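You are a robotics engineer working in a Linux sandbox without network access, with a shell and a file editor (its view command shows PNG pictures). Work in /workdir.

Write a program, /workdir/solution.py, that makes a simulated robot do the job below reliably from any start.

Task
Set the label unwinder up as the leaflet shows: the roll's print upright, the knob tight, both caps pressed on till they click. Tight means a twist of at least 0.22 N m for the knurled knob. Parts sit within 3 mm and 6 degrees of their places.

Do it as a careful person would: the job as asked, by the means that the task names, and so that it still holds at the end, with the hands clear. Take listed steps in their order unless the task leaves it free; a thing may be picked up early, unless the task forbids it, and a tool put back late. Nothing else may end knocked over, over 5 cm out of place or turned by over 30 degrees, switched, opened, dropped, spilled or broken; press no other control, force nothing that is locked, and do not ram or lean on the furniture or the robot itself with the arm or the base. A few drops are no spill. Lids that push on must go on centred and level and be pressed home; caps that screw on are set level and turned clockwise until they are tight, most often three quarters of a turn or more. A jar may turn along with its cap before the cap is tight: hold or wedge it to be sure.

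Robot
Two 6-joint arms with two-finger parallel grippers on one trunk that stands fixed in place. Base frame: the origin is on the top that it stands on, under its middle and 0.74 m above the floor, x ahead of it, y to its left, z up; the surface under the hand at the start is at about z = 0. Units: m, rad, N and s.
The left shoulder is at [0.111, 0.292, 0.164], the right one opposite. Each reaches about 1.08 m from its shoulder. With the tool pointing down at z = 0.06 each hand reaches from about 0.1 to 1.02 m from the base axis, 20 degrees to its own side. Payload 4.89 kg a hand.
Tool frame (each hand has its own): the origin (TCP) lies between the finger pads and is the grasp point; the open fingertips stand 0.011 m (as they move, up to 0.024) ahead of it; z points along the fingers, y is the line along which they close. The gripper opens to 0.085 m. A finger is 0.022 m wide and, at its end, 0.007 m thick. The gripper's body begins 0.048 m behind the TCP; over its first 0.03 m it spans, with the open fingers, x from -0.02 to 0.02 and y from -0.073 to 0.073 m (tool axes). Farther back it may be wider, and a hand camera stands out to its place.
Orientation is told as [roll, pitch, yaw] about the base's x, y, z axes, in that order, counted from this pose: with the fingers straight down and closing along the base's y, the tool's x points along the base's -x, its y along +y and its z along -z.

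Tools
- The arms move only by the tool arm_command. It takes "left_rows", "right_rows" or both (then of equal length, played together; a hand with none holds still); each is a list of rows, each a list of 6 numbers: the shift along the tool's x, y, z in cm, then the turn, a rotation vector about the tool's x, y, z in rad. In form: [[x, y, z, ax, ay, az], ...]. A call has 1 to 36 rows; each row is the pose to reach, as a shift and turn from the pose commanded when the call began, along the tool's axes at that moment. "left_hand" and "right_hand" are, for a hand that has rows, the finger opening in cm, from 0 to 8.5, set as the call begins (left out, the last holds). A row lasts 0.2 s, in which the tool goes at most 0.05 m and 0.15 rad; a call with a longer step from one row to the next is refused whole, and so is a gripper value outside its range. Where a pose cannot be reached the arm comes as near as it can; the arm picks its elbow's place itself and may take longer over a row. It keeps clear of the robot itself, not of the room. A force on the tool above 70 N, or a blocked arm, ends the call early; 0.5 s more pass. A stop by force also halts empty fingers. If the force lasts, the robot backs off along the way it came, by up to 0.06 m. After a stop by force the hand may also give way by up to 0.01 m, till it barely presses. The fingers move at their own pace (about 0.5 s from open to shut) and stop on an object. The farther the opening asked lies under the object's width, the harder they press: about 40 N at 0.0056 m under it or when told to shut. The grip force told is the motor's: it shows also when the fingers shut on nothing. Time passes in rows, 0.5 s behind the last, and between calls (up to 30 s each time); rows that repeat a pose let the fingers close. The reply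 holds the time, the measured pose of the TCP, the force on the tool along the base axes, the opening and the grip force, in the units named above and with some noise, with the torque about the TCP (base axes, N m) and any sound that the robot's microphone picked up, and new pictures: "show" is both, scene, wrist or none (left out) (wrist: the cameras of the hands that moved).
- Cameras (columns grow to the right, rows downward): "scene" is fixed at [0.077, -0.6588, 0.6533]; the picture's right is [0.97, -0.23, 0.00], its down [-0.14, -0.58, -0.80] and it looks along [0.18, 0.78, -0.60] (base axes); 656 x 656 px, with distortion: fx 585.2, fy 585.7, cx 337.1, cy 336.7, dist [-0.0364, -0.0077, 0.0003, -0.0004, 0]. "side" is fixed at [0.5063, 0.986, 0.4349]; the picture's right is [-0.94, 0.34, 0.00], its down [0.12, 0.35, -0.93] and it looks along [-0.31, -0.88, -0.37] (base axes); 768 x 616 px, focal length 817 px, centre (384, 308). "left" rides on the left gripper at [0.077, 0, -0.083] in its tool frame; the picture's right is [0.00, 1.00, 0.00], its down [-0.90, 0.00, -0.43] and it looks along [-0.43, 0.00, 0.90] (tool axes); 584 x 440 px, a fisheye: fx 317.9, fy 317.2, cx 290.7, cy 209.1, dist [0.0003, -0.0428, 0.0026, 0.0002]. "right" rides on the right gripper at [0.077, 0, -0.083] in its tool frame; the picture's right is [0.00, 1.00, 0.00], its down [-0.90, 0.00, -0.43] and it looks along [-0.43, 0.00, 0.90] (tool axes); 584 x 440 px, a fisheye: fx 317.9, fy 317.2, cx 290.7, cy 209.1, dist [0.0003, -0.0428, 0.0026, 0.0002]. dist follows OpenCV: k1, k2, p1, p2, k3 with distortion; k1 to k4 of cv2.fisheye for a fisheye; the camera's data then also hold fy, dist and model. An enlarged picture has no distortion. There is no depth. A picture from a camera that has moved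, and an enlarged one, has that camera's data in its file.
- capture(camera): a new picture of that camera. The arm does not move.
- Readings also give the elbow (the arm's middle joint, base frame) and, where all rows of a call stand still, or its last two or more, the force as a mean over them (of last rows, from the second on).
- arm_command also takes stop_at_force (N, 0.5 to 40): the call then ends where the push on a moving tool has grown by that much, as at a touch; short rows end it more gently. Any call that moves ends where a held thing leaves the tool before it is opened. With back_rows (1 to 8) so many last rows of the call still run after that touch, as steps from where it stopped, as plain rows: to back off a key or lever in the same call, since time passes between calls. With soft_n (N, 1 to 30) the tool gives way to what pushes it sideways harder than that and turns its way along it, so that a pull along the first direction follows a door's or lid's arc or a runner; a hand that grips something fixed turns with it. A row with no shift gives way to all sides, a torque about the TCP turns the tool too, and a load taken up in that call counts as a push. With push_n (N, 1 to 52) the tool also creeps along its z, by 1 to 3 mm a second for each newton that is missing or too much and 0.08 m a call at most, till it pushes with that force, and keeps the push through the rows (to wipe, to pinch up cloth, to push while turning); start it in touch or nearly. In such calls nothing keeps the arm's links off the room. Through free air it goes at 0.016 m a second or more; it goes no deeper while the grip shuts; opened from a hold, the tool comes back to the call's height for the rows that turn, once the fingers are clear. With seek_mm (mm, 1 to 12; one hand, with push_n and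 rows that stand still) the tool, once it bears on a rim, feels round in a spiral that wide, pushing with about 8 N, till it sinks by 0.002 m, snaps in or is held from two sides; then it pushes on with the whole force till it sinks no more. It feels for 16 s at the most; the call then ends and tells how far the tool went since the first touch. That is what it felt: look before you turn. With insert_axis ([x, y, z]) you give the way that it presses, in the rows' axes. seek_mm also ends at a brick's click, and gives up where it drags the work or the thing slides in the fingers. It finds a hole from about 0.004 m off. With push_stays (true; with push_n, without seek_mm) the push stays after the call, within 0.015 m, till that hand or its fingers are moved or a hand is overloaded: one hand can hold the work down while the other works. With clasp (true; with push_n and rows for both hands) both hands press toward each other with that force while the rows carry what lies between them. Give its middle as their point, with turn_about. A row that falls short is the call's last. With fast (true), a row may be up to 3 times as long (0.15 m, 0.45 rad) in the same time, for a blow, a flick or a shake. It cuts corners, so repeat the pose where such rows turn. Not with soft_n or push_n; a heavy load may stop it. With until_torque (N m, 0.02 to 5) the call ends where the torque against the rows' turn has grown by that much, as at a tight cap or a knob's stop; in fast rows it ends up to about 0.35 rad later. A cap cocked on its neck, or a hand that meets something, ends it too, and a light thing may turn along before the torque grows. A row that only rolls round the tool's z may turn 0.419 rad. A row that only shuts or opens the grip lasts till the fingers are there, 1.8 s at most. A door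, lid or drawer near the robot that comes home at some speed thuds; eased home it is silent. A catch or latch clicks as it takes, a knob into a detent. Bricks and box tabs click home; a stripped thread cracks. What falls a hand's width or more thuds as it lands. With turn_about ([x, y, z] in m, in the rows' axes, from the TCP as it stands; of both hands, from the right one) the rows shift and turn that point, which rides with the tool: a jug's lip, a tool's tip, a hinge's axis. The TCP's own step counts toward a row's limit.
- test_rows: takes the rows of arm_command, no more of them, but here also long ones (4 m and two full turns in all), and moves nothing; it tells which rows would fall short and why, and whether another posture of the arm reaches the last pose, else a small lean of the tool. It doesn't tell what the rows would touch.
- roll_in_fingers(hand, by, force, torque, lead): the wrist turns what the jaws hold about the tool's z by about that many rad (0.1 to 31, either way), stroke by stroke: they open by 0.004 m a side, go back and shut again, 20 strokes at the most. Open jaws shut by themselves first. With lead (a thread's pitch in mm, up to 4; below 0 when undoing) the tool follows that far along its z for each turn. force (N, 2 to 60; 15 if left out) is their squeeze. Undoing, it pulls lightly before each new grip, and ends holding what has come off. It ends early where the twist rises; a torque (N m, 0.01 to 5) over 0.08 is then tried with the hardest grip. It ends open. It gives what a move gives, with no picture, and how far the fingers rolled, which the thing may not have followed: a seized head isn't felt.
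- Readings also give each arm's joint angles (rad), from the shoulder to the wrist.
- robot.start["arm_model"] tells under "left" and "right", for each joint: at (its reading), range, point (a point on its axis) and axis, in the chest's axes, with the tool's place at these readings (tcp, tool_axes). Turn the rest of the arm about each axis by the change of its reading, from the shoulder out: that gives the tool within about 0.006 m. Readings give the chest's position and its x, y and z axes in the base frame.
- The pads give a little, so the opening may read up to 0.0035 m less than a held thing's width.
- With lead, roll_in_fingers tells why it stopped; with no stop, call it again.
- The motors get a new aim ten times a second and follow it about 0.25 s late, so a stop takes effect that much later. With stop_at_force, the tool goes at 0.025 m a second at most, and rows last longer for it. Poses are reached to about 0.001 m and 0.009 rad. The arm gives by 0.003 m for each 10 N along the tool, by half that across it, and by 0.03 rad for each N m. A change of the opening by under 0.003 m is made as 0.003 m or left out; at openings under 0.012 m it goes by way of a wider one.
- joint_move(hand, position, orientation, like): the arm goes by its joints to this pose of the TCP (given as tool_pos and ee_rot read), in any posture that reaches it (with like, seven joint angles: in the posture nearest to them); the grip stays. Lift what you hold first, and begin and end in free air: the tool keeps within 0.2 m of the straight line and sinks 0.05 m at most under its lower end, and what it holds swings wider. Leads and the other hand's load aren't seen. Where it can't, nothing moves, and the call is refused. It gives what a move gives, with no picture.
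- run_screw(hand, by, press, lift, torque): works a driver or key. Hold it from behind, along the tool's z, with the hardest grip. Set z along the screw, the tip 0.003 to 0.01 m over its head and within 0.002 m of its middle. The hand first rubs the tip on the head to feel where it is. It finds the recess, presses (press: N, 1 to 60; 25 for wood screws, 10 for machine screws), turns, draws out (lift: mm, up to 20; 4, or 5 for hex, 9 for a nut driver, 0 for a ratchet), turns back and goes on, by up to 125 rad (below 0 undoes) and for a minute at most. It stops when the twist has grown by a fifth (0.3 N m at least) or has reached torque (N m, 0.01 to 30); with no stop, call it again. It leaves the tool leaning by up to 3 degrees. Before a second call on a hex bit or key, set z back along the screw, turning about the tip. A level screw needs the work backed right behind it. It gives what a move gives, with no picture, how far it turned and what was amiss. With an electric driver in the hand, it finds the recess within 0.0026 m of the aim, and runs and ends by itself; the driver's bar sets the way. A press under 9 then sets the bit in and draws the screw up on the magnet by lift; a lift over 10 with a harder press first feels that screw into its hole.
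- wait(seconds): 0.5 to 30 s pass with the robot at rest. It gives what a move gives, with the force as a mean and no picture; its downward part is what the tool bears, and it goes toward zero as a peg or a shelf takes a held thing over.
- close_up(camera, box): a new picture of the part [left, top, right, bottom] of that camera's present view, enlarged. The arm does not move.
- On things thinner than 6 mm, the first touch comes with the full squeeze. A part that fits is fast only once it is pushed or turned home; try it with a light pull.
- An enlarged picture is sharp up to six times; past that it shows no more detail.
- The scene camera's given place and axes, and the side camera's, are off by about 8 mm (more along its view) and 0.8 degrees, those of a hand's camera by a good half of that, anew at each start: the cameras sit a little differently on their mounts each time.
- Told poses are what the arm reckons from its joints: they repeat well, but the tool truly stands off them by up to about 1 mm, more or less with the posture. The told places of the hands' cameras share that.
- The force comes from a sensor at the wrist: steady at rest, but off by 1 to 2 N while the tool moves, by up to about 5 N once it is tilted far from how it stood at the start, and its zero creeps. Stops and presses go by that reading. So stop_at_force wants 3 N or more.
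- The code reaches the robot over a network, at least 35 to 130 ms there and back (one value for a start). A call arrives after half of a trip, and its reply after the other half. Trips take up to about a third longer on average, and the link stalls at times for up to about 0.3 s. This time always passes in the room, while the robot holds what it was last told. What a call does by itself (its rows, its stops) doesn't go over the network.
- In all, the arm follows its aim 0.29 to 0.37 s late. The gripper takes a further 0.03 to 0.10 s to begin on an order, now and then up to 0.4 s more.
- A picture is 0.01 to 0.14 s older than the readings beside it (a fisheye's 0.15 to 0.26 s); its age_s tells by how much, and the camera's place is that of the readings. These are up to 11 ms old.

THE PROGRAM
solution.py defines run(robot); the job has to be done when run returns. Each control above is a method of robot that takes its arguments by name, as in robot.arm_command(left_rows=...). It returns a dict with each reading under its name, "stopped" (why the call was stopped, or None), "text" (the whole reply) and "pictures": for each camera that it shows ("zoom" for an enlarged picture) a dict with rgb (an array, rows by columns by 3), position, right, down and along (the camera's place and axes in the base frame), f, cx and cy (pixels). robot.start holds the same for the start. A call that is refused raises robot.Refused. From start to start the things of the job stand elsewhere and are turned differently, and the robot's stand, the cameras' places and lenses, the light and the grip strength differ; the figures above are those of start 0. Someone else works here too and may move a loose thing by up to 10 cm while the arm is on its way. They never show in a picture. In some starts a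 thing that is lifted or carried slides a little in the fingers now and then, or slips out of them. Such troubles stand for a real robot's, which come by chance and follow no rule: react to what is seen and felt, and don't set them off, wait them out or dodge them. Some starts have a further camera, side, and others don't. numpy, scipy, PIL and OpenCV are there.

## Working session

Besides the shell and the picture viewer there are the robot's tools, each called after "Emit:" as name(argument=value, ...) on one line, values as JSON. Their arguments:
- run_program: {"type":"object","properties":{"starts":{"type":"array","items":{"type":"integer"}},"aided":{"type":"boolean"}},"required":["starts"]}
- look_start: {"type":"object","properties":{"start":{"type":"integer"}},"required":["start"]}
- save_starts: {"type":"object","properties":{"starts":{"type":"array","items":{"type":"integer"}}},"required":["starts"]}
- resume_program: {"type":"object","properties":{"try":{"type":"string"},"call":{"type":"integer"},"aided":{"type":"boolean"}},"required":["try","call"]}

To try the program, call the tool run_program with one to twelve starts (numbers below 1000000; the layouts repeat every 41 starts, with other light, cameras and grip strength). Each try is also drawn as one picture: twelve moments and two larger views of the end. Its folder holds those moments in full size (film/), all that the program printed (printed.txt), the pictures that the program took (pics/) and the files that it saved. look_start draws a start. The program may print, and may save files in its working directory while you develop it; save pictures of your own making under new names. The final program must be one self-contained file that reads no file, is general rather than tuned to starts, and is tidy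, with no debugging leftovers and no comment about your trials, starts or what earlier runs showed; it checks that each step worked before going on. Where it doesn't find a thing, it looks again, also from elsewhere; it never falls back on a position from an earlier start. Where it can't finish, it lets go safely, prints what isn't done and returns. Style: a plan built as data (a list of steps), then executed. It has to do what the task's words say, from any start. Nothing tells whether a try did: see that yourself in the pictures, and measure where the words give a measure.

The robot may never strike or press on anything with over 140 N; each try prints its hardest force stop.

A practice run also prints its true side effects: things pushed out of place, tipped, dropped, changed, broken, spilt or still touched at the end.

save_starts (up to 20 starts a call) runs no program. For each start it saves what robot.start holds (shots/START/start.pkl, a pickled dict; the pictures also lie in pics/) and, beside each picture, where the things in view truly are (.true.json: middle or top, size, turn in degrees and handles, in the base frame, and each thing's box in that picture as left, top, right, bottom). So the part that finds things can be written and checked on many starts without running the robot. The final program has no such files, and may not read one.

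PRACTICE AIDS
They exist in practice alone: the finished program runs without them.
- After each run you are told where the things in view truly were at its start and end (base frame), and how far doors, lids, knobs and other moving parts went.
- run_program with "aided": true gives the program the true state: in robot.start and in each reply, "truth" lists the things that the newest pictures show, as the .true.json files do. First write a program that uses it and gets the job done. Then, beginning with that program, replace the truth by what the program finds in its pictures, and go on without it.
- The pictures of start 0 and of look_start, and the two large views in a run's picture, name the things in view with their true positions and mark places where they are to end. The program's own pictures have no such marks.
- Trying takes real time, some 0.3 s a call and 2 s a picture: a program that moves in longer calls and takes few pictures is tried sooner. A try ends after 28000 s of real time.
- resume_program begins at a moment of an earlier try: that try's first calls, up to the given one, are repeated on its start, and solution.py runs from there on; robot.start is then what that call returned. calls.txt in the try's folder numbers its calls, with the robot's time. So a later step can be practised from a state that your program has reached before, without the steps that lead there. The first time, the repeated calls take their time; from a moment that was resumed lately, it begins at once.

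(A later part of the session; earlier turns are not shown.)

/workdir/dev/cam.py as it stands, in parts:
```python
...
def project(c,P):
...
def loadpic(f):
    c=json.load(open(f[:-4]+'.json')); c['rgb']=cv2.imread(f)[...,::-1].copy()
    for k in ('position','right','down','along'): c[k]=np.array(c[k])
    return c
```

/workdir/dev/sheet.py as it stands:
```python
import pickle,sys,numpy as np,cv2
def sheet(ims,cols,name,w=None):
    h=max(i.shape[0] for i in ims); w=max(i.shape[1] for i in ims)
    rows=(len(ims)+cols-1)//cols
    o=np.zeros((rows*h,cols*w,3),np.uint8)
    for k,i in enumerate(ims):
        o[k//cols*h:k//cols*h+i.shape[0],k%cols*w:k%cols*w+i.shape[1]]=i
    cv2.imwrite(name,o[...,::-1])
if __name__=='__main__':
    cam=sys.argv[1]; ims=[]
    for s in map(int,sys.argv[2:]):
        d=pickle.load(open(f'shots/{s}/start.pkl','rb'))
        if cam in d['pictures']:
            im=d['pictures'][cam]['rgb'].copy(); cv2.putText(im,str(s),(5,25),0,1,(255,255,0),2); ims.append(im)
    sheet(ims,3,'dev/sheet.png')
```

View /workdir/dev/sheet.png

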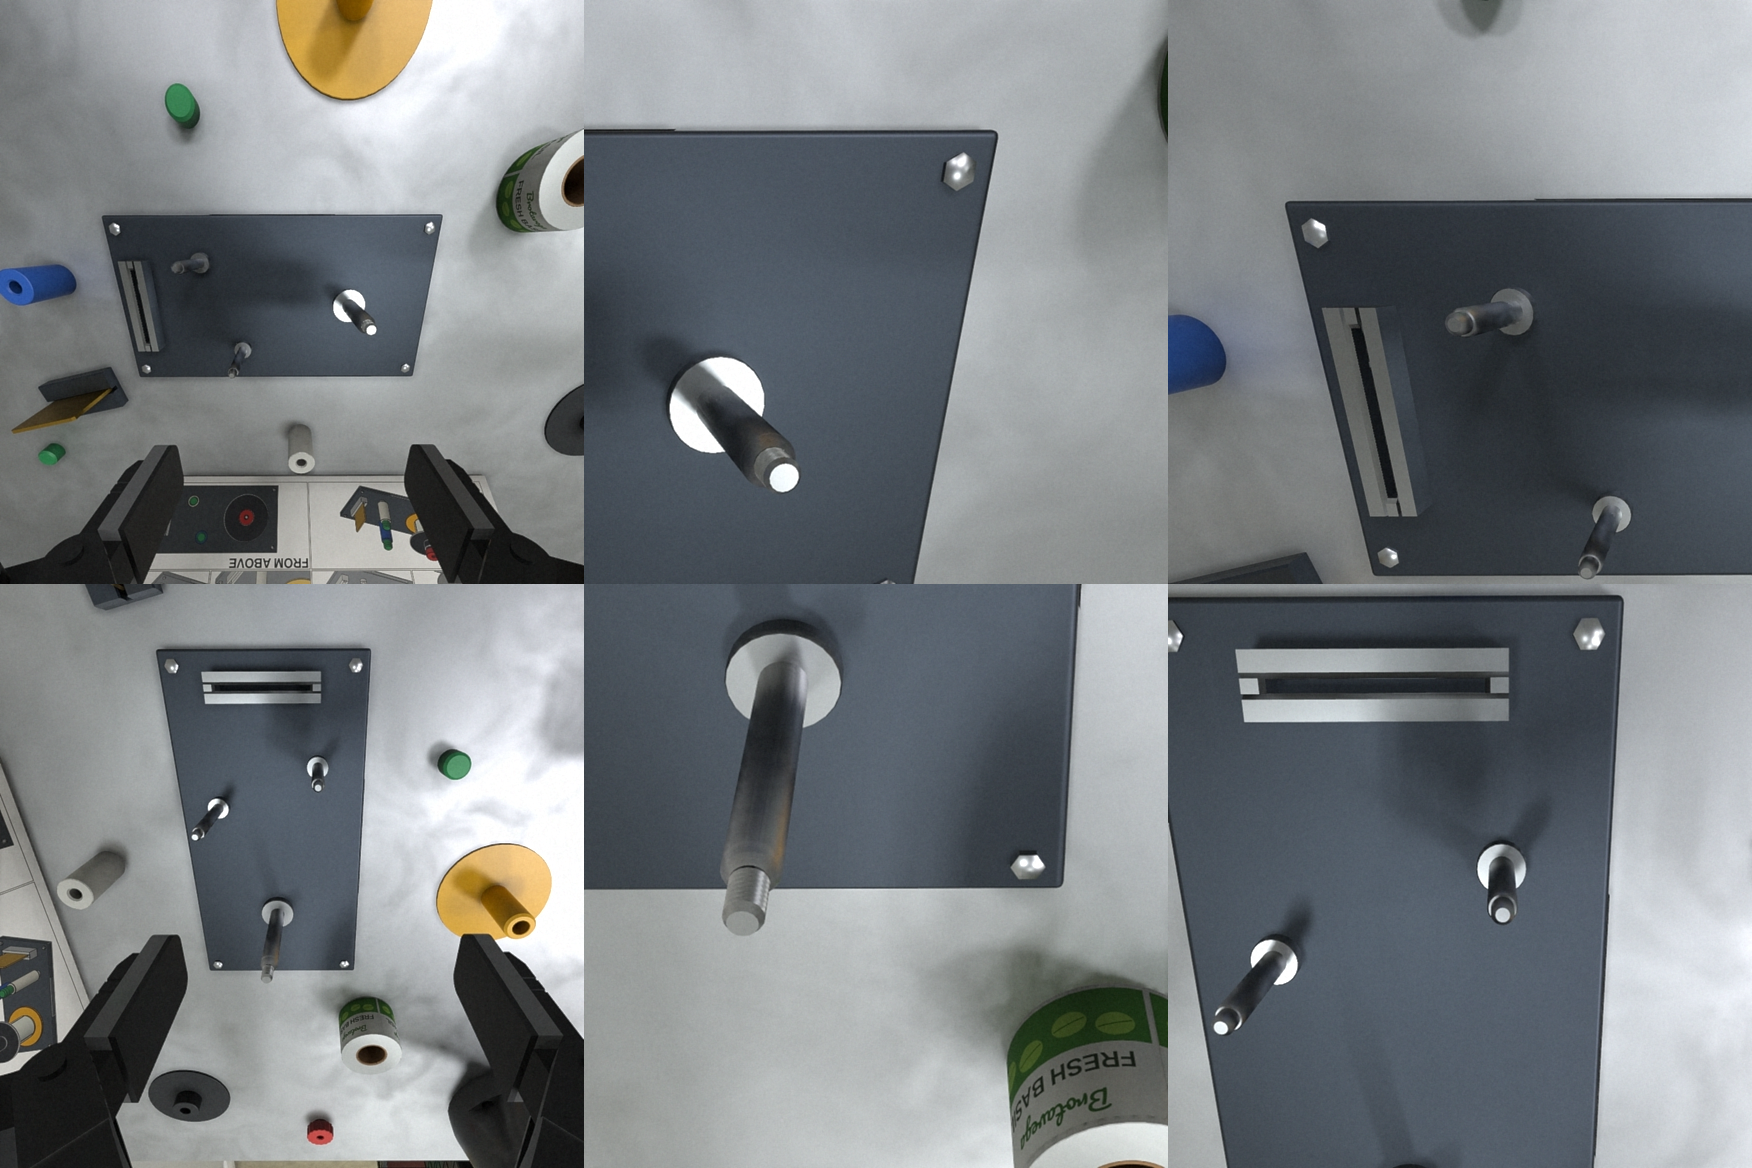

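```bash
cd /workdir; cat > dev/t3.py <<'E'
import sys; sys.path.insert(0,'dev')
from cam import *
from scipy.optimize import least_squares
from scipy.spatial.transform import Rotation as Rot
np.set_printoptions(suppress=True,linewidth=200,precision=4)
A=loadpic('runs/004_start0/pics/011_zoom.png');B=loadpic('runs/004_start0/pics/016_zoom.png')
print({k:v for k,v in A.items() if k!='rgb'})
pts={'c1':((103,215),(370,65)),'c2':((442,215),(354,385)),'c3':((412,375),(209,385)),'c4':((140,376),(157,65)),
'sc':((349,304),(277,329)),'st':((371,329),(266,393)),'wc':((200,263),(317,183)),'wt':((176,268),(318,203)),'bc':((242,350),(218,223)),'bt':((232,373),(194,253)),
's1':((118,261),(321,87)),'s2':((140,261),(321,119)),'s3':((159,351),(204,119)),'s4':((139,351),(202,88))}
def fix(c,x):
    c=dict(c); M=np.array([c['right'],c['down'],c['along']]).T
    c['position']=c['position']+M@x[:3]; M=M@Rot.from_rotvec(x[3:6]).as_matrix(); c['right'],c['down'],c['along']=M.T; return c
def res(x):
    P=x[6:].reshape(-1,3); U=np.array(list(pts.values()))
    return np.r_[(project(fix(A,x),P)-U[:,0]).ravel(),(project(fix(B,x),P)-U[:,1]).ravel(),x[:3]/.003,x[3:6]/.005]
r=least_squares(res,np.r_[np.zeros(6),np.tile([.3,.07,.02],len(pts))])
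print(r.x[:6],np.abs(r.fun).max())
P=r.x[6:].reshape(-1,3); c=P[:4].mean(0); c[2]=0; ex=P[0]+P[3]-P[1]-P[2]; ex[2]=0; ex/=np.linalg.norm(ex); ey=np.cross([0,0,1],ex)
print(c,ex)
for k,p in zip(pts,P): print(k,np.array([(p-c)@ex,(p-c)@ey,p[2]]))
E
python3 dev/t3.py
```

```text
{'position': array([0.2825, 0.0705, 0.2834]), 'right': array([-0.0017,  1.    , -0.0001]), 'down': array([0.9025, 0.0016, 0.4307]), 'along': array([ 0.4307,  0.0007, -0.9025]), 'f': 297.5, 'cx': 289.9, 'cy': 383.2, 'age_s': 0.231}
[0.0001 0.0001 0.     0.0037 0.0011 0.0005] 1.5821664578493824
[0.3337 0.0569 0.    ] [ 0.0005 -1.      0.    ]
c1 [ 0.1383 -0.0711  0.0055]
c2 [-0.137  -0.0719  0.0075]
c3 [-0.1394  0.0719  0.0046]
c4 [0.1381 0.0711 0.0067]
sc [-0.0671 -0.0007  0.0125]
st [-0.0672  0.      0.0919]
wc [ 0.0619 -0.0356  0.0128]
wt [ 0.0617 -0.0359  0.072 ]
bc [0.0315 0.0412 0.0138]
bt [0.0304 0.041  0.073 ]
s1 [ 0.1245 -0.0378  0.0244]
s2 [ 0.1058 -0.0379  0.0264]
s3 [0.1058 0.039  0.0243]
s4 [0.1239 0.0381 0.0246]
```

```bash
cd /workdir; mkdir -p dev/src; cat > dev/src/00_head.py <<'E'
"""Sets the label unwinder up as its leaflet shows.

The hand cameras find the base plate, the leaflet and the loose parts.  Each
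hand's camera is calibrated on the base plate.  PLAN then lists the leaflet's
steps; each is done by the arm that has the most room, and is checked by touch,
sound and sight before the next begins.
"""
import itertools
from dataclasses import dataclass, field

import cv2
import numpy as np
from scipy.ndimage import maximum_filter
from scipy.optimize import least_squares
from scipy.spatial.transform import Rotation

UP = np.array([0.0, 0.0, 1.0])


class Trouble(Exception):
    """A step did not work out; the message says what was seen or felt."""


def wrap(angle):
    return (angle + np.pi) % (2 * np.pi) - np.pi


def norm(v):
    return np.linalg.norm(v, axis=-1)


def unit(v):
    return v / (norm(v)[..., None] + 1e-12)


def heading(angle):
    """Level unit vectors at these angles from the base's x."""
    angle = np.asarray(angle, float)
    return np.stack([np.cos(angle), np.sin(angle), np.zeros_like(angle)], -1)


def turn_z(angle):
    return Rotation.from_rotvec(angle * UP).as_matrix()


E
cat > dev/src/20_kin.py <<'E'
# ---------------------------------------------------------------- the arms' shape
# A pose is [x, y, z, yaw, lean]: the closing line stays level, and the fingers
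# lean about it, toward the hand camera's side when lean is positive.

UPPER_ARM, FOREARM, WRIST_SIDE, WRIST_LINK, TOOL_LENGTH = 0.425, 0.392, 0.134, 0.1, 0.242
ELBOW_RANGE, ROLL_LIMIT = (0.2, 2.84), 2.95
CAMERA_PLACE = np.array([0.077, 0.0, -0.083])
FULL_OPEN = 0.085


def tool_axes(pose):
    pose = np.asarray(pose, float)
    ahead, side = heading(pose[..., 3]), heading(pose[..., 3] + np.pi / 2)
    cos, sin = np.cos(pose[..., 4:5]), np.sin(pose[..., 4:5])
    return np.stack([sin * UP - cos * ahead, side, -cos * UP - sin * ahead], -1)


def fingertip(opening):
    """How far the fingertips stand ahead of the TCP."""
    return 0.024 - 0.057 * (1 - np.sqrt(1 - ((opening / 2 - 0.0045) / 0.057) ** 2))


def rod(start, end, radius, count):
    """A row of balls [x, y, z, radius] from start to end."""
    share = np.linspace(0, 1, count)[:, None]
    start, end = np.asarray(start, float)[..., None, :], np.asarray(end, float)[..., None, :]
    centres = start + share * (end - start)
    return np.concatenate([centres, np.full(centres.shape[:-1] + (1,), radius)], -1)


def hand_balls(opening):
    """The gripper and its camera as balls in the tool frame."""
    half, tip = opening / 2, fingertip(opening)
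    finger = np.array([[0, half + 0.003, tip - 0.011, 0.011], [0, half + 0.009, tip - 0.028, 0.014],
                       [0, half + 0.014, tip - 0.046, 0.018], [0, 0.35 * half + 0.036, -0.066, 0.023]])
    body = [[0, 0, -0.087, 0.039], [0, 0, -0.12, 0.042], [0, 0, -0.155, 0.042],
            [-0.05, 0, -0.102, 0.026], [0.055, 0, -0.11, 0.016], [0.084, 0, -0.098, 0.026]]
    return np.vstack([finger, finger * [1, -1, 1, 1], body])


def place_balls(balls, poses):
    """Balls given in the tool frame, in the base frame at each pose."""
    centres = poses[:, None, :3] + np.einsum("nij,kj->nki", tool_axes(poses), balls[:, :3])
    return np.concatenate([centres, np.broadcast_to(balls[:, 3:], centres.shape[:2] + (1,))], -1)


def ball_gap(first, second):
    """The least gap between two sets of balls, for each pose."""
    apart = norm(first[..., :, None, :3] - second[..., None, :, :3])
    return (apart - first[..., :, None, 3] - second[..., None, :, 3]).min((-1, -2))


TRUNK = np.vstack([rod([0, 0, 0.02], [0, 0, 0.06], 0.042, 3),
                   rod([-0.08, -0.008, 0.09], [0.052, -0.008, 0.09], 0.021, 8),
                   rod([-0.08, 0.008, 0.09], [0.052, 0.008, 0.09], 0.021, 8),
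                   rod([0, 0, 0.1], [-0.17, 0, 0.8], 0.028, 20),
                   rod([-0.15, -0.04, 0.85], [-0.15, 0.04, 0.85], 0.09, 2)])


def arm_shape(shoulder, poses):
    """Elbow-up posture at each pose: (reached, balls near the shoulder, balls near the wrist)."""
    side = -np.sign(shoulder[1])
    axes = tool_axes(poses)
    along = axes[..., 2]
    wrist = poses[:, :3] - TOOL_LENGTH * along
    to_wrist = wrist - shoulder
    out_squared = norm(to_wrist[:, :2]) ** 2 - WRIST_SIDE ** 2
    out = np.sqrt(np.maximum(out_squared, 1e-6))
    swing = np.arctan2(to_wrist[:, 1], to_wrist[:, 0]) - side * np.arctan2(WRIST_SIDE, out)
    ahead, across = heading(swing), side * heading(swing + np.pi / 2)
    link = unit(side * np.cross(along, across))
    forearm_end = wrist - WRIST_LINK * link - WRIST_SIDE * across
    reach, rise = ((forearm_end - shoulder) * ahead).sum(1), forearm_end[:, 2] - shoulder[2]
    cos_bend = (reach ** 2 + rise ** 2 - UPPER_ARM ** 2 - FOREARM ** 2) / (2 * UPPER_ARM * FOREARM)
    bend = np.arccos(np.clip(cos_bend, -1, 1))
    lift = np.arctan2(reach, rise) - np.arctan2(FOREARM * np.sin(bend), UPPER_ARM + FOREARM * np.cos(bend))
    elbow = shoulder + UPPER_ARM * (np.sin(lift)[:, None] * ahead + np.cos(lift)[:, None] * UP)
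    roll = np.arctan2((axes[..., 1] * link).sum(1), -(axes[..., 0] * link).sum(1))
    roll += 2 * np.pi * np.round((swing - poses[:, 3] - roll) / (2 * np.pi))
    reached = ((out_squared > 0.003) & (bend > ELBOW_RANGE[0]) & (bend < ELBOW_RANGE[1])
               & (np.abs(roll) < ROLL_LIMIT) & (np.abs(swing) < 2.93) & (lift > -1.5))
    column = shoulder + 0 * ahead
    near = np.concatenate([
        rod(column * [1, 1, 0], column * [1, 1, 0.1], 0.078, 2),
        rod(column * [1, 1, 0.4], column + 0.01 * UP, 0.064, 4),
        rod(column + 0.05 * across, column + 0.155 * across, 0.064, 4),
        rod(column + 0.138 * across, elbow + 0.138 * across, 0.055, 11),
        rod(elbow + 0.155 * across, elbow + 0.01 * across, 0.064, 4)], 1)
    far = np.concatenate([
        rod(elbow + 0.007 * across, forearm_end + 0.007 * across, 0.047, 11),
        rod(forearm_end - 0.02 * across, forearm_end + 0.09 * across, 0.046, 4),
        rod(wrist - 0.125 * link, wrist - 0.04 * link, 0.046, 3),
        rod(wrist - 0.025 * along, wrist + 0.06 * along, 0.046, 3)], 1)
    return reached, near, far


E
cat > dev/t4.py <<'E'
import sys; sys.path.insert(0,'dev')
from cam import *; from sheet import sheet
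exec(open('dev/src/00_head.py').read()+open('dev/src/20_kin.py').read())
ims=[]
for s,cam in ((8,'scene'),(11,'side'),(8,'side'),(3,'scene')):
    d=start(s); c=d['pictures'][cam]; im=c['rgb'].copy(); B=[TRUNK]
    for h,y in (('left',.42),('right',-.42)):
        p=np.array([list(d[h+'_tool_pos'])+[0,0]]); ok,n,f=arm_shape(np.array([.06,y,.164]),p)
        B+=[n[0],f[0],place_balls(hand_balls(.085),p)[0]]
    for b in np.vstack(B):
        z=(b[:3]-c['position'])@c['along']
        if z>.4:
            uv=project(c,b[:3]); 
            if np.abs(uv).max()<900: cv2.circle(im,tuple(uv.astype(int)),int(c['f']*b[3]/z),(255,0,0),1)
    ims.append(im)
sheet(ims,2,'dev/sheet.png')
E
python3 dev/t4.py
```

```text
(no output)
```

View /workdir/dev/sheet.png

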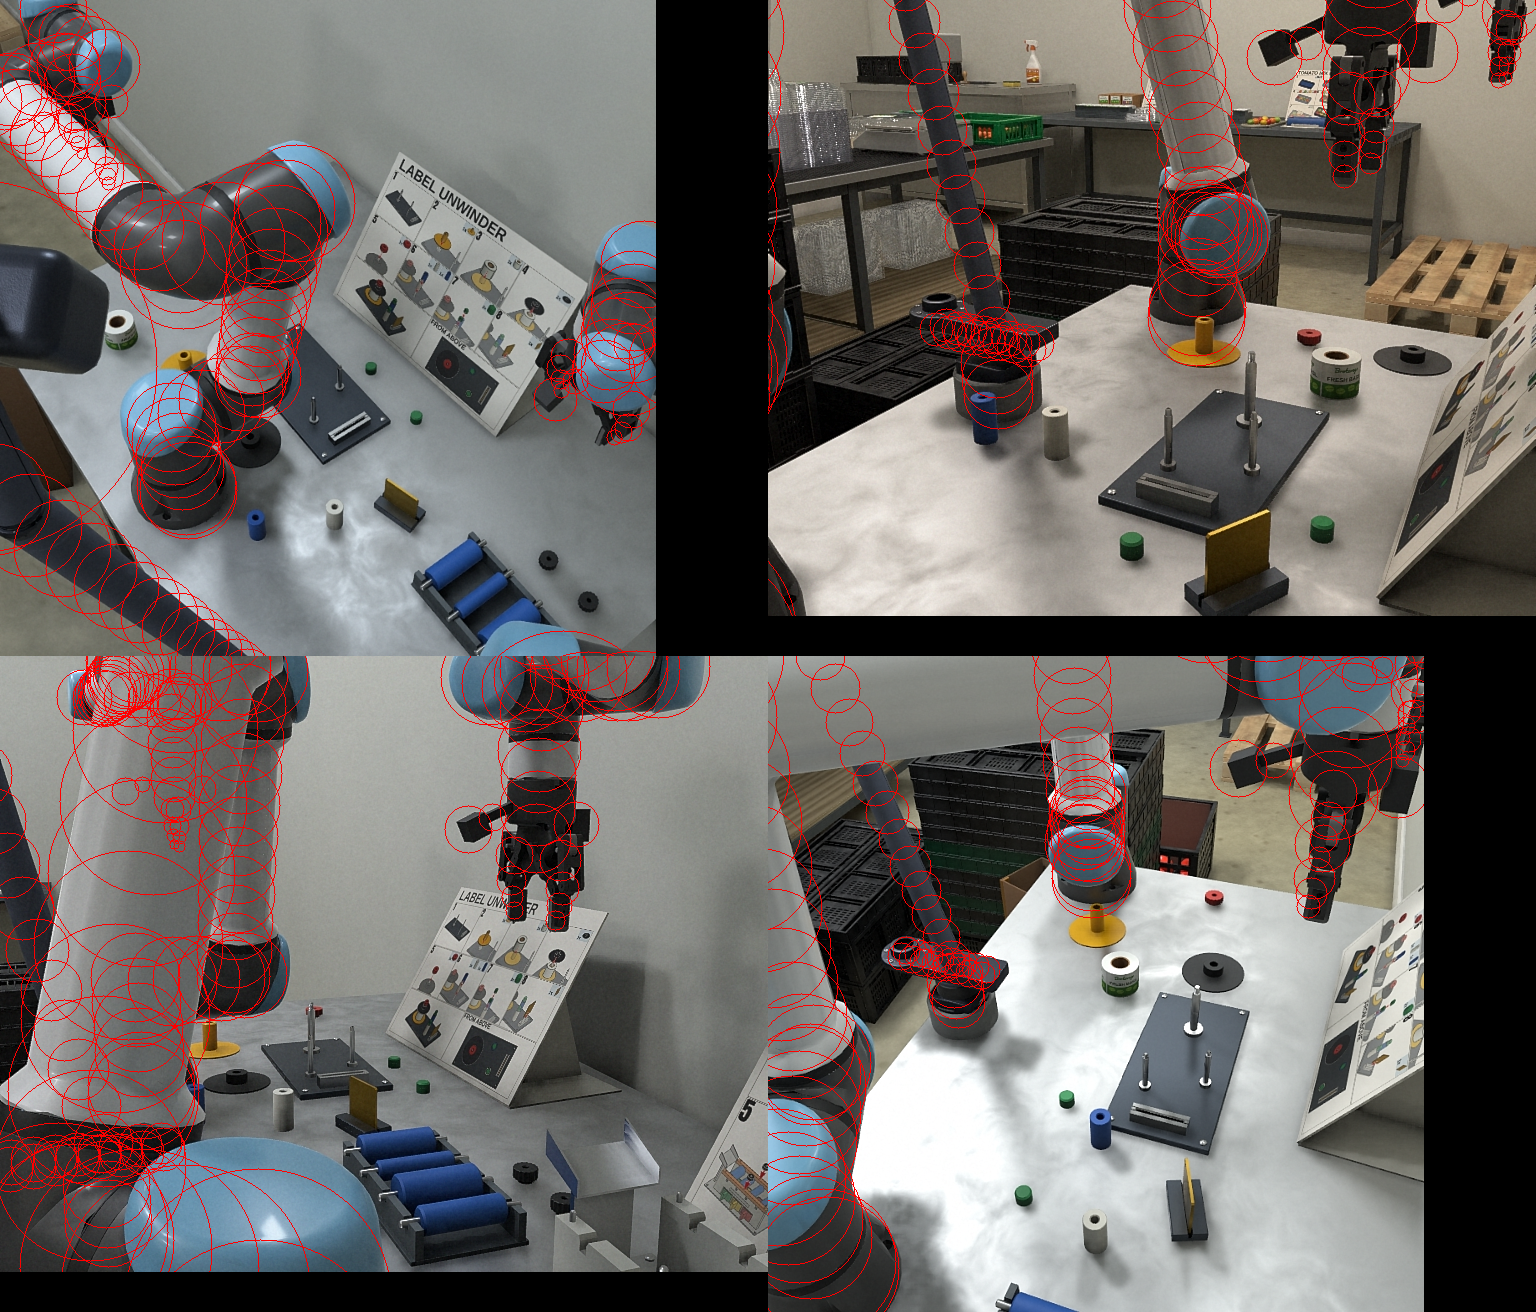

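```bash
cd /workdir; python3 - <<'E'
import re
p='dev/src/20_kin.py'; s=open(p).read()
s=s.replace("""rod([-0.08, -0.008, 0.09], [0.052, -0.008, 0.09], 0.021, 8),
                   rod([-0.08, 0.008, 0.09], [0.052, 0.008, 0.09], 0.021, 8),""","""rod([-0.08, -0.012, 0.092], [0.056, -0.012, 0.092], 0.02, 8),
                   rod([-0.08, 0.012, 0.092], [0.056, 0.012, 0.092], 0.02, 8),""")
s=s.replace("rod([-0.15, -0.04, 0.85], [-0.15, 0.04, 0.85], 0.09, 2)","rod([-0.15, 0, 0.8], [0, 0, 0.8], 0.12, 3)")
open(p,'w').write(s)
E
cat > dev/src/10_view.py <<'E'
# ---------------------------------------------------------------- pictures

class View:
    """A picture and its camera; mount is the camera's shift and turn from where it is told to be."""

    def __init__(self, picture, mount=np.zeros(6)):
        self.picture = picture
        self.rgb = np.asarray(picture["rgb"], np.float32) if "rgb" in picture else None
        self.remount(mount)

    def remount(self, mount):
        told = np.array([self.picture[key] for key in ("right", "down", "along")], float).T
        self.position = np.asarray(self.picture["position"], float) + told @ mount[:3]
        self.axes = told @ Rotation.from_rotvec(mount[3:]).as_matrix()
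        return self

    def project(self, points):
        lens = self.picture
        x, y, z = np.moveaxis((np.asarray(points) - self.position) @ self.axes, -1, 0)
        if lens.get("model") == "fisheye":
            off_axis = np.hypot(x, y) + 1e-12
            angle = np.minimum(np.arctan2(off_axis, z), 1.3)
            scale = angle * np.polyval([*lens["dist"][::-1], 1], angle ** 2) / off_axis
        else:
            scale = 1 / np.maximum(z, 1e-4)
        return np.stack([lens["f"] * x * scale + lens["cx"], lens.get("fy", lens["f"]) * y * scale + lens["cy"]], -1)

    def rays(self, pixels):
        lens = self.picture
        flat = (np.asarray(pixels, float) - [lens["cx"], lens["cy"]]) / [lens["f"], lens.get("fy", lens["f"])]
        if lens.get("model") == "fisheye":
            angles = np.linspace(0, 1.3, 200)
            angle = np.interp(norm(flat), angles * np.polyval([*lens["dist"][::-1], 1], angles ** 2), angles)
            flat = unit(flat) * np.tan(angle)[..., None]
        return unit(np.concatenate([flat, np.ones_like(flat[..., :1])], -1)) @ self.axes.T

    def inside(self, pixels, border=2):
        limit = np.array(self.rgb.shape[1::-1]) - 1 - border
        return ((pixels >= border) & (pixels <= limit)).all(-1)

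    def sample(self, pixels, image=None):
        """The picture's colours at an array of pixels with one or two axes."""
        grid = np.clip(pixels, -9, 9999).astype(np.float32)
        grid = grid[None] if grid.ndim == 2 else grid
        image = self.rgb if image is None else image
        colours = cv2.remap(image, grid[..., 0], grid[..., 1], cv2.INTER_LINEAR, borderMode=cv2.BORDER_REPLICATE)
        return colours[0] if np.ndim(pixels) == 2 else colours


E
cat > dev/src/30_arm.py <<'E'
# ---------------------------------------------------------------- moving

LEAFLET_WIDTH, LEAFLET_DEPTH, LEAFLET_HEIGHT = 0.42, 0.193, 0.265
TRAVEL_FLOOR = 0.08         # hand and load travel this far above the table, over any loose part
NO_LOAD = np.zeros((0, 4))


class Room:
    """What the arms have to keep clear of."""

    def __init__(self):
        self.posts = {}         # name -> upright cylinders [x, y, radius, height]
        self.leaflet = None     # the middle of its foot edge (x, y) and the way it leans (an angle)

    def leaflet_gap(self, points):
        if self.leaflet is None:
            return np.minimum(np.maximum(0.42 - points[..., 0], points[..., 2] - LEAFLET_HEIGHT), 0.9)
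        local = (points - [*self.leaflet[:2], 0]) @ turn_z(self.leaflet[2])
        face = local @ unit(np.array([-LEAFLET_HEIGHT, 0, LEAFLET_DEPTH]))
        front = np.maximum(face, np.maximum(local[..., 2] - LEAFLET_HEIGHT, -local[..., 0]))
        side = np.abs(local[..., 1]) - LEAFLET_WIDTH / 2 - 0.01
        return np.where((front > 0) & (side > 0), np.hypot(front, side), np.maximum(front, side))

    def gap(self, balls, ignore=()):
        """The least gap between the balls and the room, for each pose."""
        centres = balls[..., :3]
        gap = np.minimum(self.leaflet_gap(centres), 0.74 - centres[..., 0])
        posts = [post for name, rows in self.posts.items() if name not in ignore for post in rows]
        if posts:
            posts = np.array(posts)
            beside = norm(centres[..., None, :2] - posts[:, :2]) - posts[:, 2]
            above = centres[..., None, 2] - posts[:, 3]
            gap = np.minimum(gap, np.where((beside > 0) & (above > 0), np.hypot(beside, above),
                                           np.maximum(beside, above)).min(-1))
        return (gap - balls[..., 3]).min(-1)


def straight(start, end, count=12):
    return np.linspace(start, end, count)


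class Rig:
    """The robot, its newest readings and the room round it."""

    def __init__(self, robot):
        self.robot, self.reply, self.room = robot, robot.start, Room()
        self.left, self.right = Arm(self, "left"), Arm(self, "right")
        self.left.other, self.right.other = self.right, self.left

    def call(self, tool, **arguments):
        try:
            reply = getattr(self.robot, tool)(**arguments)
        except self.robot.Refused as refusal:
            raise Trouble(f"{tool} was refused: {refusal}") from refusal
        if "left_tool_pos" in reply:
            self.reply = reply
        return reply


class Arm:
    """One arm with its gripper and camera."""

    def __init__(self, rig, name):
        start = rig.robot.start
        self.rig, self.name, self.other = rig, name, None
        self.shoulder = np.add(start["arm_model"][name]["point"][0], start["chest position"])
        self.side = -np.sign(self.shoulder[1])
        self.lens = {key: value for key, value in start["pictures"][name].items() if key != "rgb"}
        self.picture_size = np.array(start["pictures"][name]["rgb"].shape[1::-1])
        self.lens_axes = self.axes.T @ View(self.lens).axes
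        self.mount = np.zeros(6)
        self.load = NO_LOAD
        self.rest = np.array([*(self.shoulder + 0.27 * heading(-2.15 * self.side))[:2], 0.68, -2.0 * self.side, 0])

    def read(self, key):
        return np.array(self.rig.reply[f"{self.name}_{key}"], float)

    @property
    def axes(self):
        return Rotation.from_euler("xyz", self.read("ee_rot")).as_matrix() * [-1, 1, -1]

    @property
    def pose(self):
        axes, joints = self.axes, self.read("joint angles")
        yaw = np.arctan2(-axes[0, 1], axes[1, 1])
        by_joints = self.side * (joints[0] - joints[6])
        lean = np.arctan2(-axes[:, 2] @ heading(yaw), -axes[2, 2])
        return np.array([*self.read("tool_pos"), by_joints + wrap(yaw - by_joints), lean])

    def bearing(self, point):
        return np.arctan2(point[1] - self.shoulder[1], point[0] - self.shoulder[0])

    def pose_at(self, point, yaw, lean=0.0):
        """The pose with that yaw which the wrist can turn to."""
        middle = self.bearing(point) - 0.35 * self.side
        return np.array([*point, middle + wrap(yaw - middle), lean])

    def balls(self, pose):
        _, near, far = arm_shape(self.shoulder, pose[None])
        return np.vstack([near[0], far[0], place_balls(hand_balls(FULL_OPEN), pose[None])[0]])

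    def clearance(self, poses, opening=FULL_OPEN, load=NO_LOAD, ignore=(), floor=None, alone=False):
        """The least gap to the robot itself and to the room at each pose; -1 where out of reach."""
        poses = np.atleast_2d(poses)
        reached, near, far = arm_shape(self.shoulder, poses)
        hand = place_balls(np.vstack([hand_balls(opening), load]), poses)
        moving = np.concatenate([near[:, 6:], far, hand], 1)
        others = np.vstack([TRUNK, self.other.balls(self.other.rest if alone else self.other.pose)])
        gaps = [ball_gap(moving, others), ball_gap(np.concatenate([far[:, 9:], hand], 1), near),
                self.rig.room.gap(moving, ignore)]
        if floor is not None:
            gaps.append((hand[..., 2] - hand[..., 3]).min(1) - floor + 0.02)
        return np.where(reached, np.min(gaps, 0), -1.0)

    def arc(self, start, end):
        """Poses from start to end, swinging round the arm's own column."""
        ends = np.array([start, end])
        offset = ends[:, :2] - self.shoulder[:2]
        ends[:, 0], ends[:, 1] = np.arctan2(offset[:, 1], offset[:, 0]), norm(offset)
        poses = straight(*ends, 4 + int(40 * norm(end[:3] - start[:3]) + 8 * norm(end[3:] - start[3:])))
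        poses[:, :2] = self.shoulder[:2] + poses[:, 1:2] * heading(poses[:, 0])[:, :2]
        return poses

    def routes(self, goal, floor):
        """Clear paths to the goal, the plain ones first."""
        start, opening = self.pose, float(self.read("width"))

        def gaps(poses):
            return self.clearance(poses, opening, self.load, floor=floor)

        wanted = min(0.015, gaps([start, goal]).min() - 0.002)
        rng = np.random.default_rng(0)
        for trial in range(250):
            spread = min(trial / 40, 1.5) * np.array([0.12, 0.12, 0.12, 0.6, 0.1])
            shares = [[], [0.5], [0.0, 1.0], [0.3, 0.7]][1 + trial % 3 if trial else 0]
            stops = [start + share * (goal - start) + rng.normal(size=5) * spread for share in shares]
            for stop in stops:
                stop[2] = max(stop[2], start[2], goal[2])
            stops = [start, *stops, goal]
            if gaps(stops).min() >= wanted:
                path = np.vstack([self.arc(a, b) for a, b in zip(stops, stops[1:])])
                if gaps(path).min() >= wanted:
                    yield path

    def rows(self, poses):
        here, axes = self.read("tool_pos"), self.axes
        turns = Rotation.from_matrix(axes.T @ tool_axes(poses)).as_rotvec()
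        return np.hstack([(poses[:, :3] - here) @ axes * 100, turns]).tolist()

    def reaches(self, path):
        """Asks the robot whether it can follow the path."""
        picks = np.linspace(0, len(path) - 1, min(len(path), 36)).round().astype(int)
        reply = self.rig.call("test_rows", **{f"{self.name}_rows": self.rows(path[picks])})
        return "fall short" not in reply["text"]

    def command(self, poses, opening=None, **options):
        if opening is not None:
            options[f"{self.name}_hand"] = 100 * float(np.clip(opening, 0, FULL_OPEN))
        return self.rig.call("arm_command", **{f"{self.name}_rows": self.rows(np.array(poses))}, **options)

    def follow(self, path, step=0.035):
        """Moves along the path through free air, gently at both ends."""
        moves = np.diff(path, axis=0)
        effort = np.r_[0, np.cumsum(np.maximum(norm(moves[:, :3]) / step, norm(moves[:, 3:]) / 0.12) + 1e-9)]
        count = int(effort[-1]) + 3
        speed = np.minimum(1, np.minimum(np.arange(count) + 0.7, count - 0.3 - np.arange(count)) / 2)
        marks = np.cumsum(speed) / speed.sum() * effort[-1]
        poses = np.array([np.interp(marks, effort, column) for column in path.T]).T
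        for part in np.array_split(poses, 1 + len(poses) // 35):
            stopped = self.command([*part, part[-1]])["stopped"]
            if stopped:
                raise Trouble(f"the {self.name} arm was stopped on its way: {stopped}")
        if norm(self.pose[:3] - path[-1, :3]) > 0.015:
            raise Trouble(f"the {self.name} arm fell short of its pose")

    def settle(self, goal, within=0.0003):
        """Trims the pose till it is within that distance of the goal."""
        for _ in range(3):
            tilt = Rotation.from_matrix(self.axes.T @ tool_axes(goal)).magnitude()
            if norm(self.pose[:3] - goal[:3]) < within and tilt < 15 * within:
                return
            self.follow(straight(self.pose, goal), step=0.02)

    def go(self, goal, floor=TRAVEL_FLOOR):
        """Travels to the goal by a clear route; the other arm makes room if it has to."""
        for _ in range(2):
            if self.clearance(goal, float(self.read("width")), self.load)[0] > -0.005:
                for path in itertools.islice(self.routes(goal, floor), 5):
                    if self.reaches(path):
                        self.follow(path)
                        return
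            if self.other.resting or goal is self.rest:
                break
            self.other.retire()
        raise Trouble(f"the {self.name} arm finds no clear way")

    @property
    def resting(self):
        return norm(self.pose[:3] - self.rest[:3]) < 0.03

    def retire(self):
        """Folds the arm up beside its column, where it is in nobody's way."""
        if self.resting:
            return
        bearing = -self.side * max(-self.side * self.bearing(self.pose), -0.3)
        self.go(self.pose_at([*(self.shoulder + 0.32 * heading(bearing))[:2], 0.5], bearing))
        self.go(self.rest, floor=0.4)

    def grip(self, opening):
        self.command([self.pose] * 2, opening)
        return float(self.read("width"))

    def viewpoint(self, pose):
        """The camera as it would stand at that pose."""
        axes = tool_axes(pose)
        right, down, along = (axes @ self.lens_axes).T
        return View({**self.lens, "position": pose[:3] + axes @ CAMERA_PLACE, "right": right, "down": down,
                     "along": along}, self.mount)

    def snap(self):
        return View(self.rig.call("capture", camera=self.name)["pictures"][self.name], self.mount)

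    def look(self, points):
        """An enlarged picture of the part of the view that holds these points."""
        pixels = self.viewpoint(self.pose).project(points)
        low = np.clip(pixels.min(0) - 6, 0, self.picture_size - 30)
        high = np.clip(pixels.max(0) + 6, low + 30, self.picture_size)
        reply = self.rig.call("close_up", camera=self.name, box=[int(v) for v in (*low, *high)])
        return View(reply["pictures"]["zoom"], self.mount)


E
cat > dev/build.sh <<'E'
#!/bin/bash
cd /workdir; cat dev/src/[0-8]*.py ${1:-dev/src/9*.py} > solution.py; python3 -m py_compile solution.py
E
chmod +x dev/build.sh
cat > dev/x1.py <<'E'
import pickle,time
np.set_printoptions(suppress=True,linewidth=200,precision=4)
def run(robot):
    rig=Rig(robot); R,L=rig.right,rig.left
    t0=time.time()
    L.retire(); print('left',L.pose,L.read('joint angles'))
    for x,y,lean in [(.33,-.2,0),(.40,-.18,.42),(.40,.05,.42),(.33,.05,0),(.33,.3,0),(.40,.28,.42)]:
        R.go(np.array([x,y,.39,0,lean]),floor=.29); print(R.pose-[x,y,.39,0,lean],rig.reply['time']); R.snap()
    T={}
    for t in robot.start['truth']: T.setdefault(t['name'],[]).append(t)
    l=T['leaflet'][0]; a=np.radians(l['yaw']+90); rig.room.leaflet=[*(np.array(l['centre'])-.0965*heading(a))[:2],a]
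    for n in ['hub flange','basil label roll','cover flange','knurled knob','guide roller','retaining cap','peel plate']:
        for t in T[n]:
            c=np.array(t['centre']); s=t['size']; top=t['foot_top_z'][1]
            for dz,dx in ((.07,0.0),):
                yaw=np.radians(t['yaw']+90) if n=='peel plate' else 0
                if n=='peel plate': yaw+=np.pi/2
                g=R.pose_at([c[0]+dx,c[1],max(.105,top+dz)],yaw)
                try: R.go(g)
                except Trouble as e: print(n,e); continue
                print(n,R.pose-g); R.settle(g); print(R.pose-g)
                r=s[0]*.6+.005
                R.look([[c[0]+i*r,c[1]+j*r,z] for i in(-1,1) for j in (-1,1) for z in (0,top)])
    print(time.time()-t0)
E
dev/build.sh dev/x1.py
```

```text
(no output)
```

Emit:
run_program(starts=[0], aided=true)

```text
start 0: the program crashed; ended at 21 s after 19 calls; force stops 0; side effects: none; picture: runs/005_start0/film.png
truly, at the start (base frame, m): hub flange middle [0.144, 0.11, 0.025], turned -95.0 degrees; basil label roll middle [0.249, 0.262, 0.023], turned 13.0 degrees; cover flange middle [0.459, 0.399, 0.009], turned -129.0 degrees; guide roller middle [0.314, -0.133, 0.025], turned -171.0 degrees; guide roller middle [0.479, 0.079, 0.025], turned 1.0 degrees; peel plate middle [0.424, -0.141, 0.036], turned -77.0 degrees; knurled knob middle [0.298, 0.458, 0.009], turned -140.0 degrees; retaining cap middle [0.199, -0.006, 0.008], turned -132.0 degrees; retaining cap middle [0.5, -0.201, 0.008], turned 179.0 degrees; leaflet middle [0.632, 0.089, 0.133], turned -90.0 degrees; plate stand middle [0.424, -0.141, 0.008], turned -77.0 degrees
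truly, at the end (base frame, m): hub flange middle [0.144, 0.11, 0.025], turned -95.0 degrees; basil label roll middle [0.249, 0.262, 0.023], turned 13.0 degrees; cover flange middle [0.459, 0.399, 0.009], turned -129.0 degrees; guide roller middle [0.314, -0.133, 0.025], turned -171.0 degrees; guide roller middle [0.479, 0.079, 0.025], turned 1.0 degrees; peel plate middle [0.424, -0.141, 0.036], turned -77.0 degrees; knurled knob middle [0.298, 0.458, 0.009], turned -140.0 degrees; retaining cap middle [0.199, -0.006, 0.008], turned -132.0 degrees; retaining cap middle [0.5, -0.201, 0.008], turned 179.0 degrees
left [-0.0881  0.6448  0.6796  2.002   0.    ] [-2.677 -0.155  0.     0.688  0.531  1.567 -0.674]
[-0.0001 -0.0005  0.0003  0.      0.    ] 10.7
[-0.0001  0.0007 -0.0001  0.0028  0.002 ] 12.9
[ 0.0004 -0.0005 -0.0002 -0.005  -0.003 ] 15.7
[ 0.0004 -0.0005  0.0007  0.004   0.002 ] 17.9
[ 0.0004  0.0003 -0.0005 -0.005   0.    ] 20.9
Traceback (most recent call last):
  File "solution.py", line 429, in run
    R.go(np.array([x,y,.39,0,lean]),floor=.29); print(R.pose-[x,y,.39,0,lean],rig.reply['time']); R.snap()
    ~~~~^^^^^^^^^^^^^^^^^^^^^^^^^^^^^^^^^^^^^^
  File "solution.py", line 385, in go
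    raise Trouble(f"the {self.name} arm finds no clear way")
<run_path>.Trouble: the right arm finds no clear way
```

```bash
cd /workdir; sed -i 's/for x,y,lean in .*/for x,y,yaw,lean in [(.33,-.2,0,0),(.40,-.18,0,.42),(.40,.05,0,.42),(.33,.05,0,0),(.33,.28,0,0),(.25,.22,1.3,.1)]:/; s/\[x,y,.39,0,lean\]/[x,y,.39,yaw,lean]/g' dev/x1.py; dev/build.sh dev/x1.py
```

```text
(no output)
```

Emit:
run_program(starts=[0], aided=true)

```text
start 0: the program ran to its end; ended at 80 s after 64 calls; force stops 0; side effects: none; picture: runs/006_start0/film.png
truly, at the start (base frame, m): hub flange middle [0.144, 0.11, 0.025], turned -95.0 degrees; basil label roll middle [0.249, 0.262, 0.023], turned 13.0 degrees; cover flange middle [0.459, 0.399, 0.009], turned -129.0 degrees; guide roller middle [0.314, -0.133, 0.025], turned -171.0 degrees; guide roller middle [0.479, 0.079, 0.025], turned 1.0 degrees; peel plate middle [0.424, -0.141, 0.036], turned -77.0 degrees; knurled knob middle [0.298, 0.458, 0.009], turned -140.0 degrees; retaining cap middle [0.199, -0.006, 0.008], turned -132.0 degrees; retaining cap middle [0.5, -0.201, 0.008], turned 179.0 degrees; leaflet middle [0.632, 0.089, 0.133], turned -90.0 degrees; plate stand middle [0.424, -0.141, 0.008], turned -77.0 degrees
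truly, at the end (base frame, m): hub flange middle [0.144, 0.11, 0.025], turned -95.0 degrees; basil label roll middle [0.249, 0.262, 0.023], turned 13.0 degrees; cover flange middle [0.459, 0.399, 0.009], turned -129.0 degrees; guide roller middle [0.314, -0.133, 0.025], turned -171.0 degrees; guide roller middle [0.479, 0.079, 0.025], turned 1.0 degrees; peel plate middle [0.424, -0.141, 0.036], turned -77.0 degrees; knurled knob middle [0.298, 0.458, 0.009], turned -140.0 degrees; retaining cap middle [0.199, -0.006, 0.008], turned -132.0 degrees; retaining cap middle [0.5, -0.201, 0.008], turned 179.0 degrees; plate stand middle [0.424, -0.141, 0.008], turned -77.0 degrees; thick roller middle [0.31, -0.342, 0.03], turned -90.0 degrees; thumb nut middle [0.435, -0.415, 0.009], turned -90.0 degrees; thinnest roller middle [0.31, -0.4, 0.03], turned -90.0 degrees; leaflet middle [0.632, 0.089, 0.133], turned -90.0 degrees; roller rack middle [0.31, -0.43, 0.017], turned -90.0 degrees; thickest roller middle [0.31, -0.458, 0.03], turned -90.0 degrees
left [-0.0887  0.6432  0.6815  2.005  -0.002 ] [-2.681 -0.154  0.     0.679  0.527  1.571 -0.677]
[-0.0003 -0.0001 -0.0006  0.      0.    ] 10.7
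[ 0.0004 -0.0001  0.0003  0.0028  0.003 ] 12.9
[0.0002 0.0002 0.0002 0.0028 0.001 ] 15.7
[ 0.     -0.0002 -0.0003 -0.004  -0.002 ] 17.9
[ 0.0005  0.0003  0.     -0.004  -0.002 ] 20.7
[-0.0001  0.0001  0.0003  0.0022  0.006 ] 24.3
hub flange [ 0.      0.0009 -0.0001  0.004   0.005 ]
[-0.0003  0.      0.0008 -0.005  -0.002 ]
basil label roll [-0.0005  0.     -0.0004  0.004   0.003 ]
[ 0.0004 -0.0003 -0.0002 -0.004  -0.002 ]
cover flange the right arm finds no clear way
knurled knob the right arm finds no clear way
guide roller [ 0.0007  0.0004 -0.0003  0.007  -0.002 ]
[ 0.0001  0.0006  0.0002 -0.002   0.002 ]
guide roller [-0.001   0.0001  0.0004 -0.002   0.    ]
[ 0.0002  0.0006  0.0002 -0.001  -0.    ]
retaining cap [ 0.0002 -0.0001 -0.0003 -0.001  -0.001 ]
[ 0.0002 -0.0003 -0.0002  0.007   0.    ]
retaining cap [-0.0009 -0.0005  0.0007 -0.002  -0.001 ]
[ 0.     -0.0007 -0.0002 -0.002  -0.004 ]
peel plate [-0.0005 -0.0001 -0.0003  0.0063 -0.002 ]
[-0.0005 -0.0002 -0.0005 -0.0017  0.002 ]
33.35594606399536
```

```bash
cd /workdir; cat > dev/show.py <<'E'
import sys; sys.path.insert(0,'dev')
from sheet import sheet
import cv2,glob
# show.py run pattern cols scale [indices]
run=sorted(glob.glob(f'runs/{sys.argv[1]}*'))[-1]
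fs=sorted(glob.glob(f'{run}/{sys.argv[2]}'))
if len(sys.argv)>5: fs=[fs[int(i)] for i in sys.argv[5:]]
k=float(sys.argv[4]); ims=[]
for f in fs:
    im=cv2.resize(cv2.imread(f)[...,::-1],None,fx=k,fy=k,interpolation=cv2.INTER_AREA); cv2.putText(im,f.split('/')[-1][:-4],(3,14),0,.5,(255,0,0),1); ims.append(im)
sheet(ims,int(sys.argv[3]),'dev/sheet.png'); print(run,len(fs))
E
python3 dev/show.py 006 'pics/*zoom.png' 4 .7
```

```text
runs/006_start0 7
```

View /workdir/dev/sheet.png

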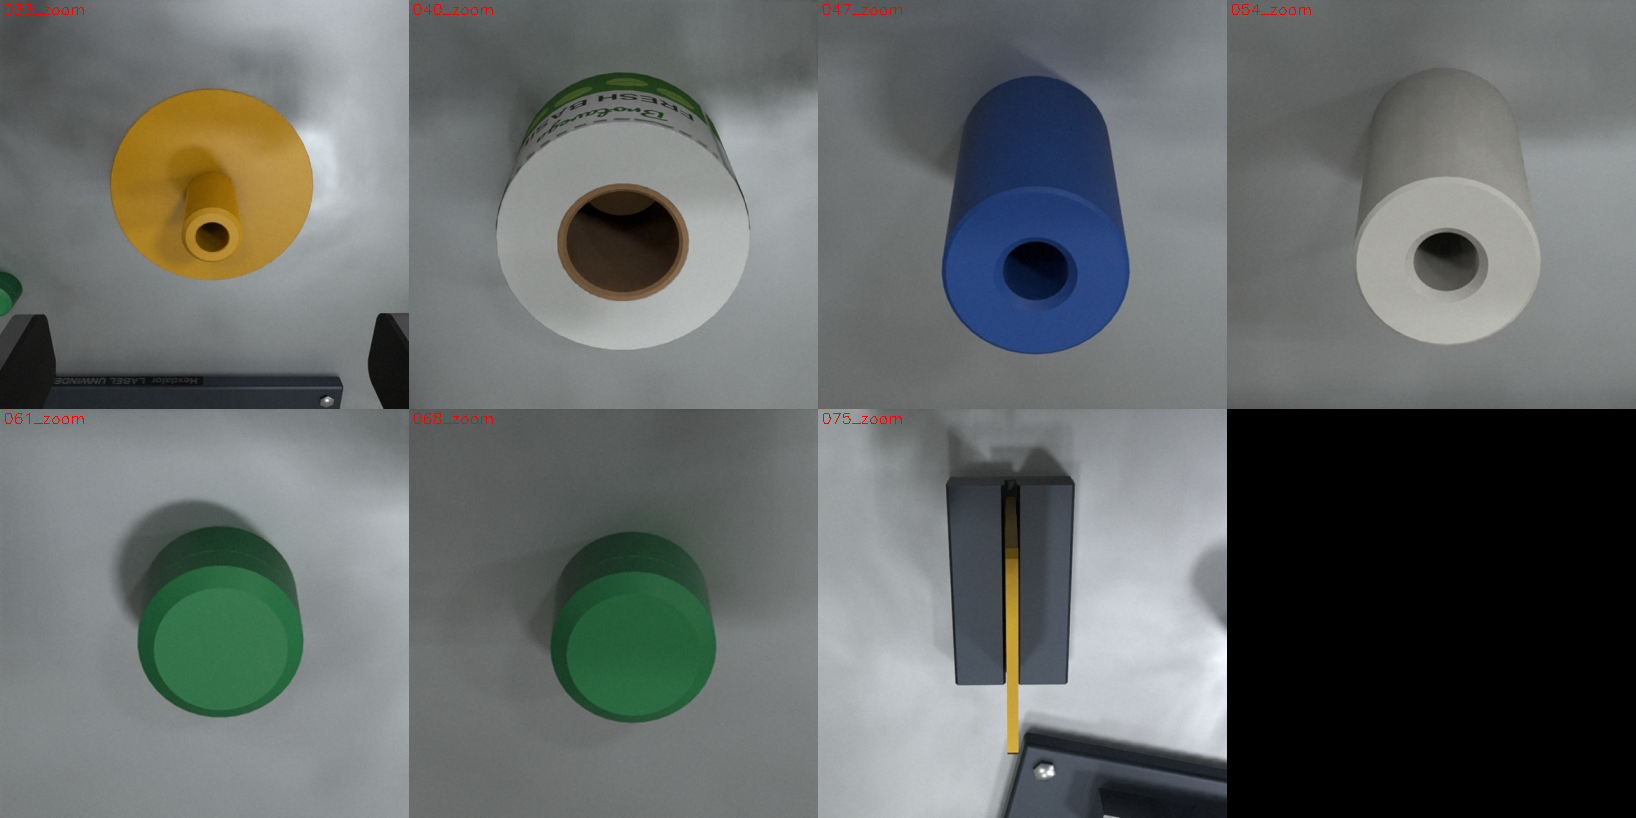

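```bash
cd /workdir; cat > dev/x2.py <<'E'
np.set_printoptions(suppress=True,linewidth=200,precision=1)
def run(robot):
    rig=Rig(robot); R,L=rig.right,rig.left
    rig.room.leaflet=[.535,.089,0]
    g=np.array([.33,-.05,.2,0,0]); R.go(g)
    def e(tag): print(tag,(R.pose-g)*1000, R.read('contact_force'))
    e('arr')
    for i in range(3): rig.call('wait',seconds=.5); e('wait')
    rig.call('wait',seconds=3); e('wait3')
    for i in range(2): rig.call('arm_command',right_rows=[[0]*6]*2); e('zero')
    for d in ([2,0,0,0,0,0],[-2,0,0,0,0,0],[0,2,0,0,0,0],[0,-2,0,0,0,0],[0,0,2,0,0,0],[0,0,-2,0,0,0],[0,0,0,0,0,.1],[0,0,0,0,0,-.1]):
        rig.call('arm_command',right_rows=[d]); e(str(d)); rig.call('wait',seconds=1); e('   wait')
    for i in range(5): rig.call('arm_command',right_rows=[[.02,0,0,0,0,0.002]]*2); e('small')
    for i in range(5): rig.call('arm_command',right_rows=[[-.02,0,0,0,0,-0.002]]*2); e('smallback')
E
dev/build.sh dev/x2.py
```

```text
(no output)
```

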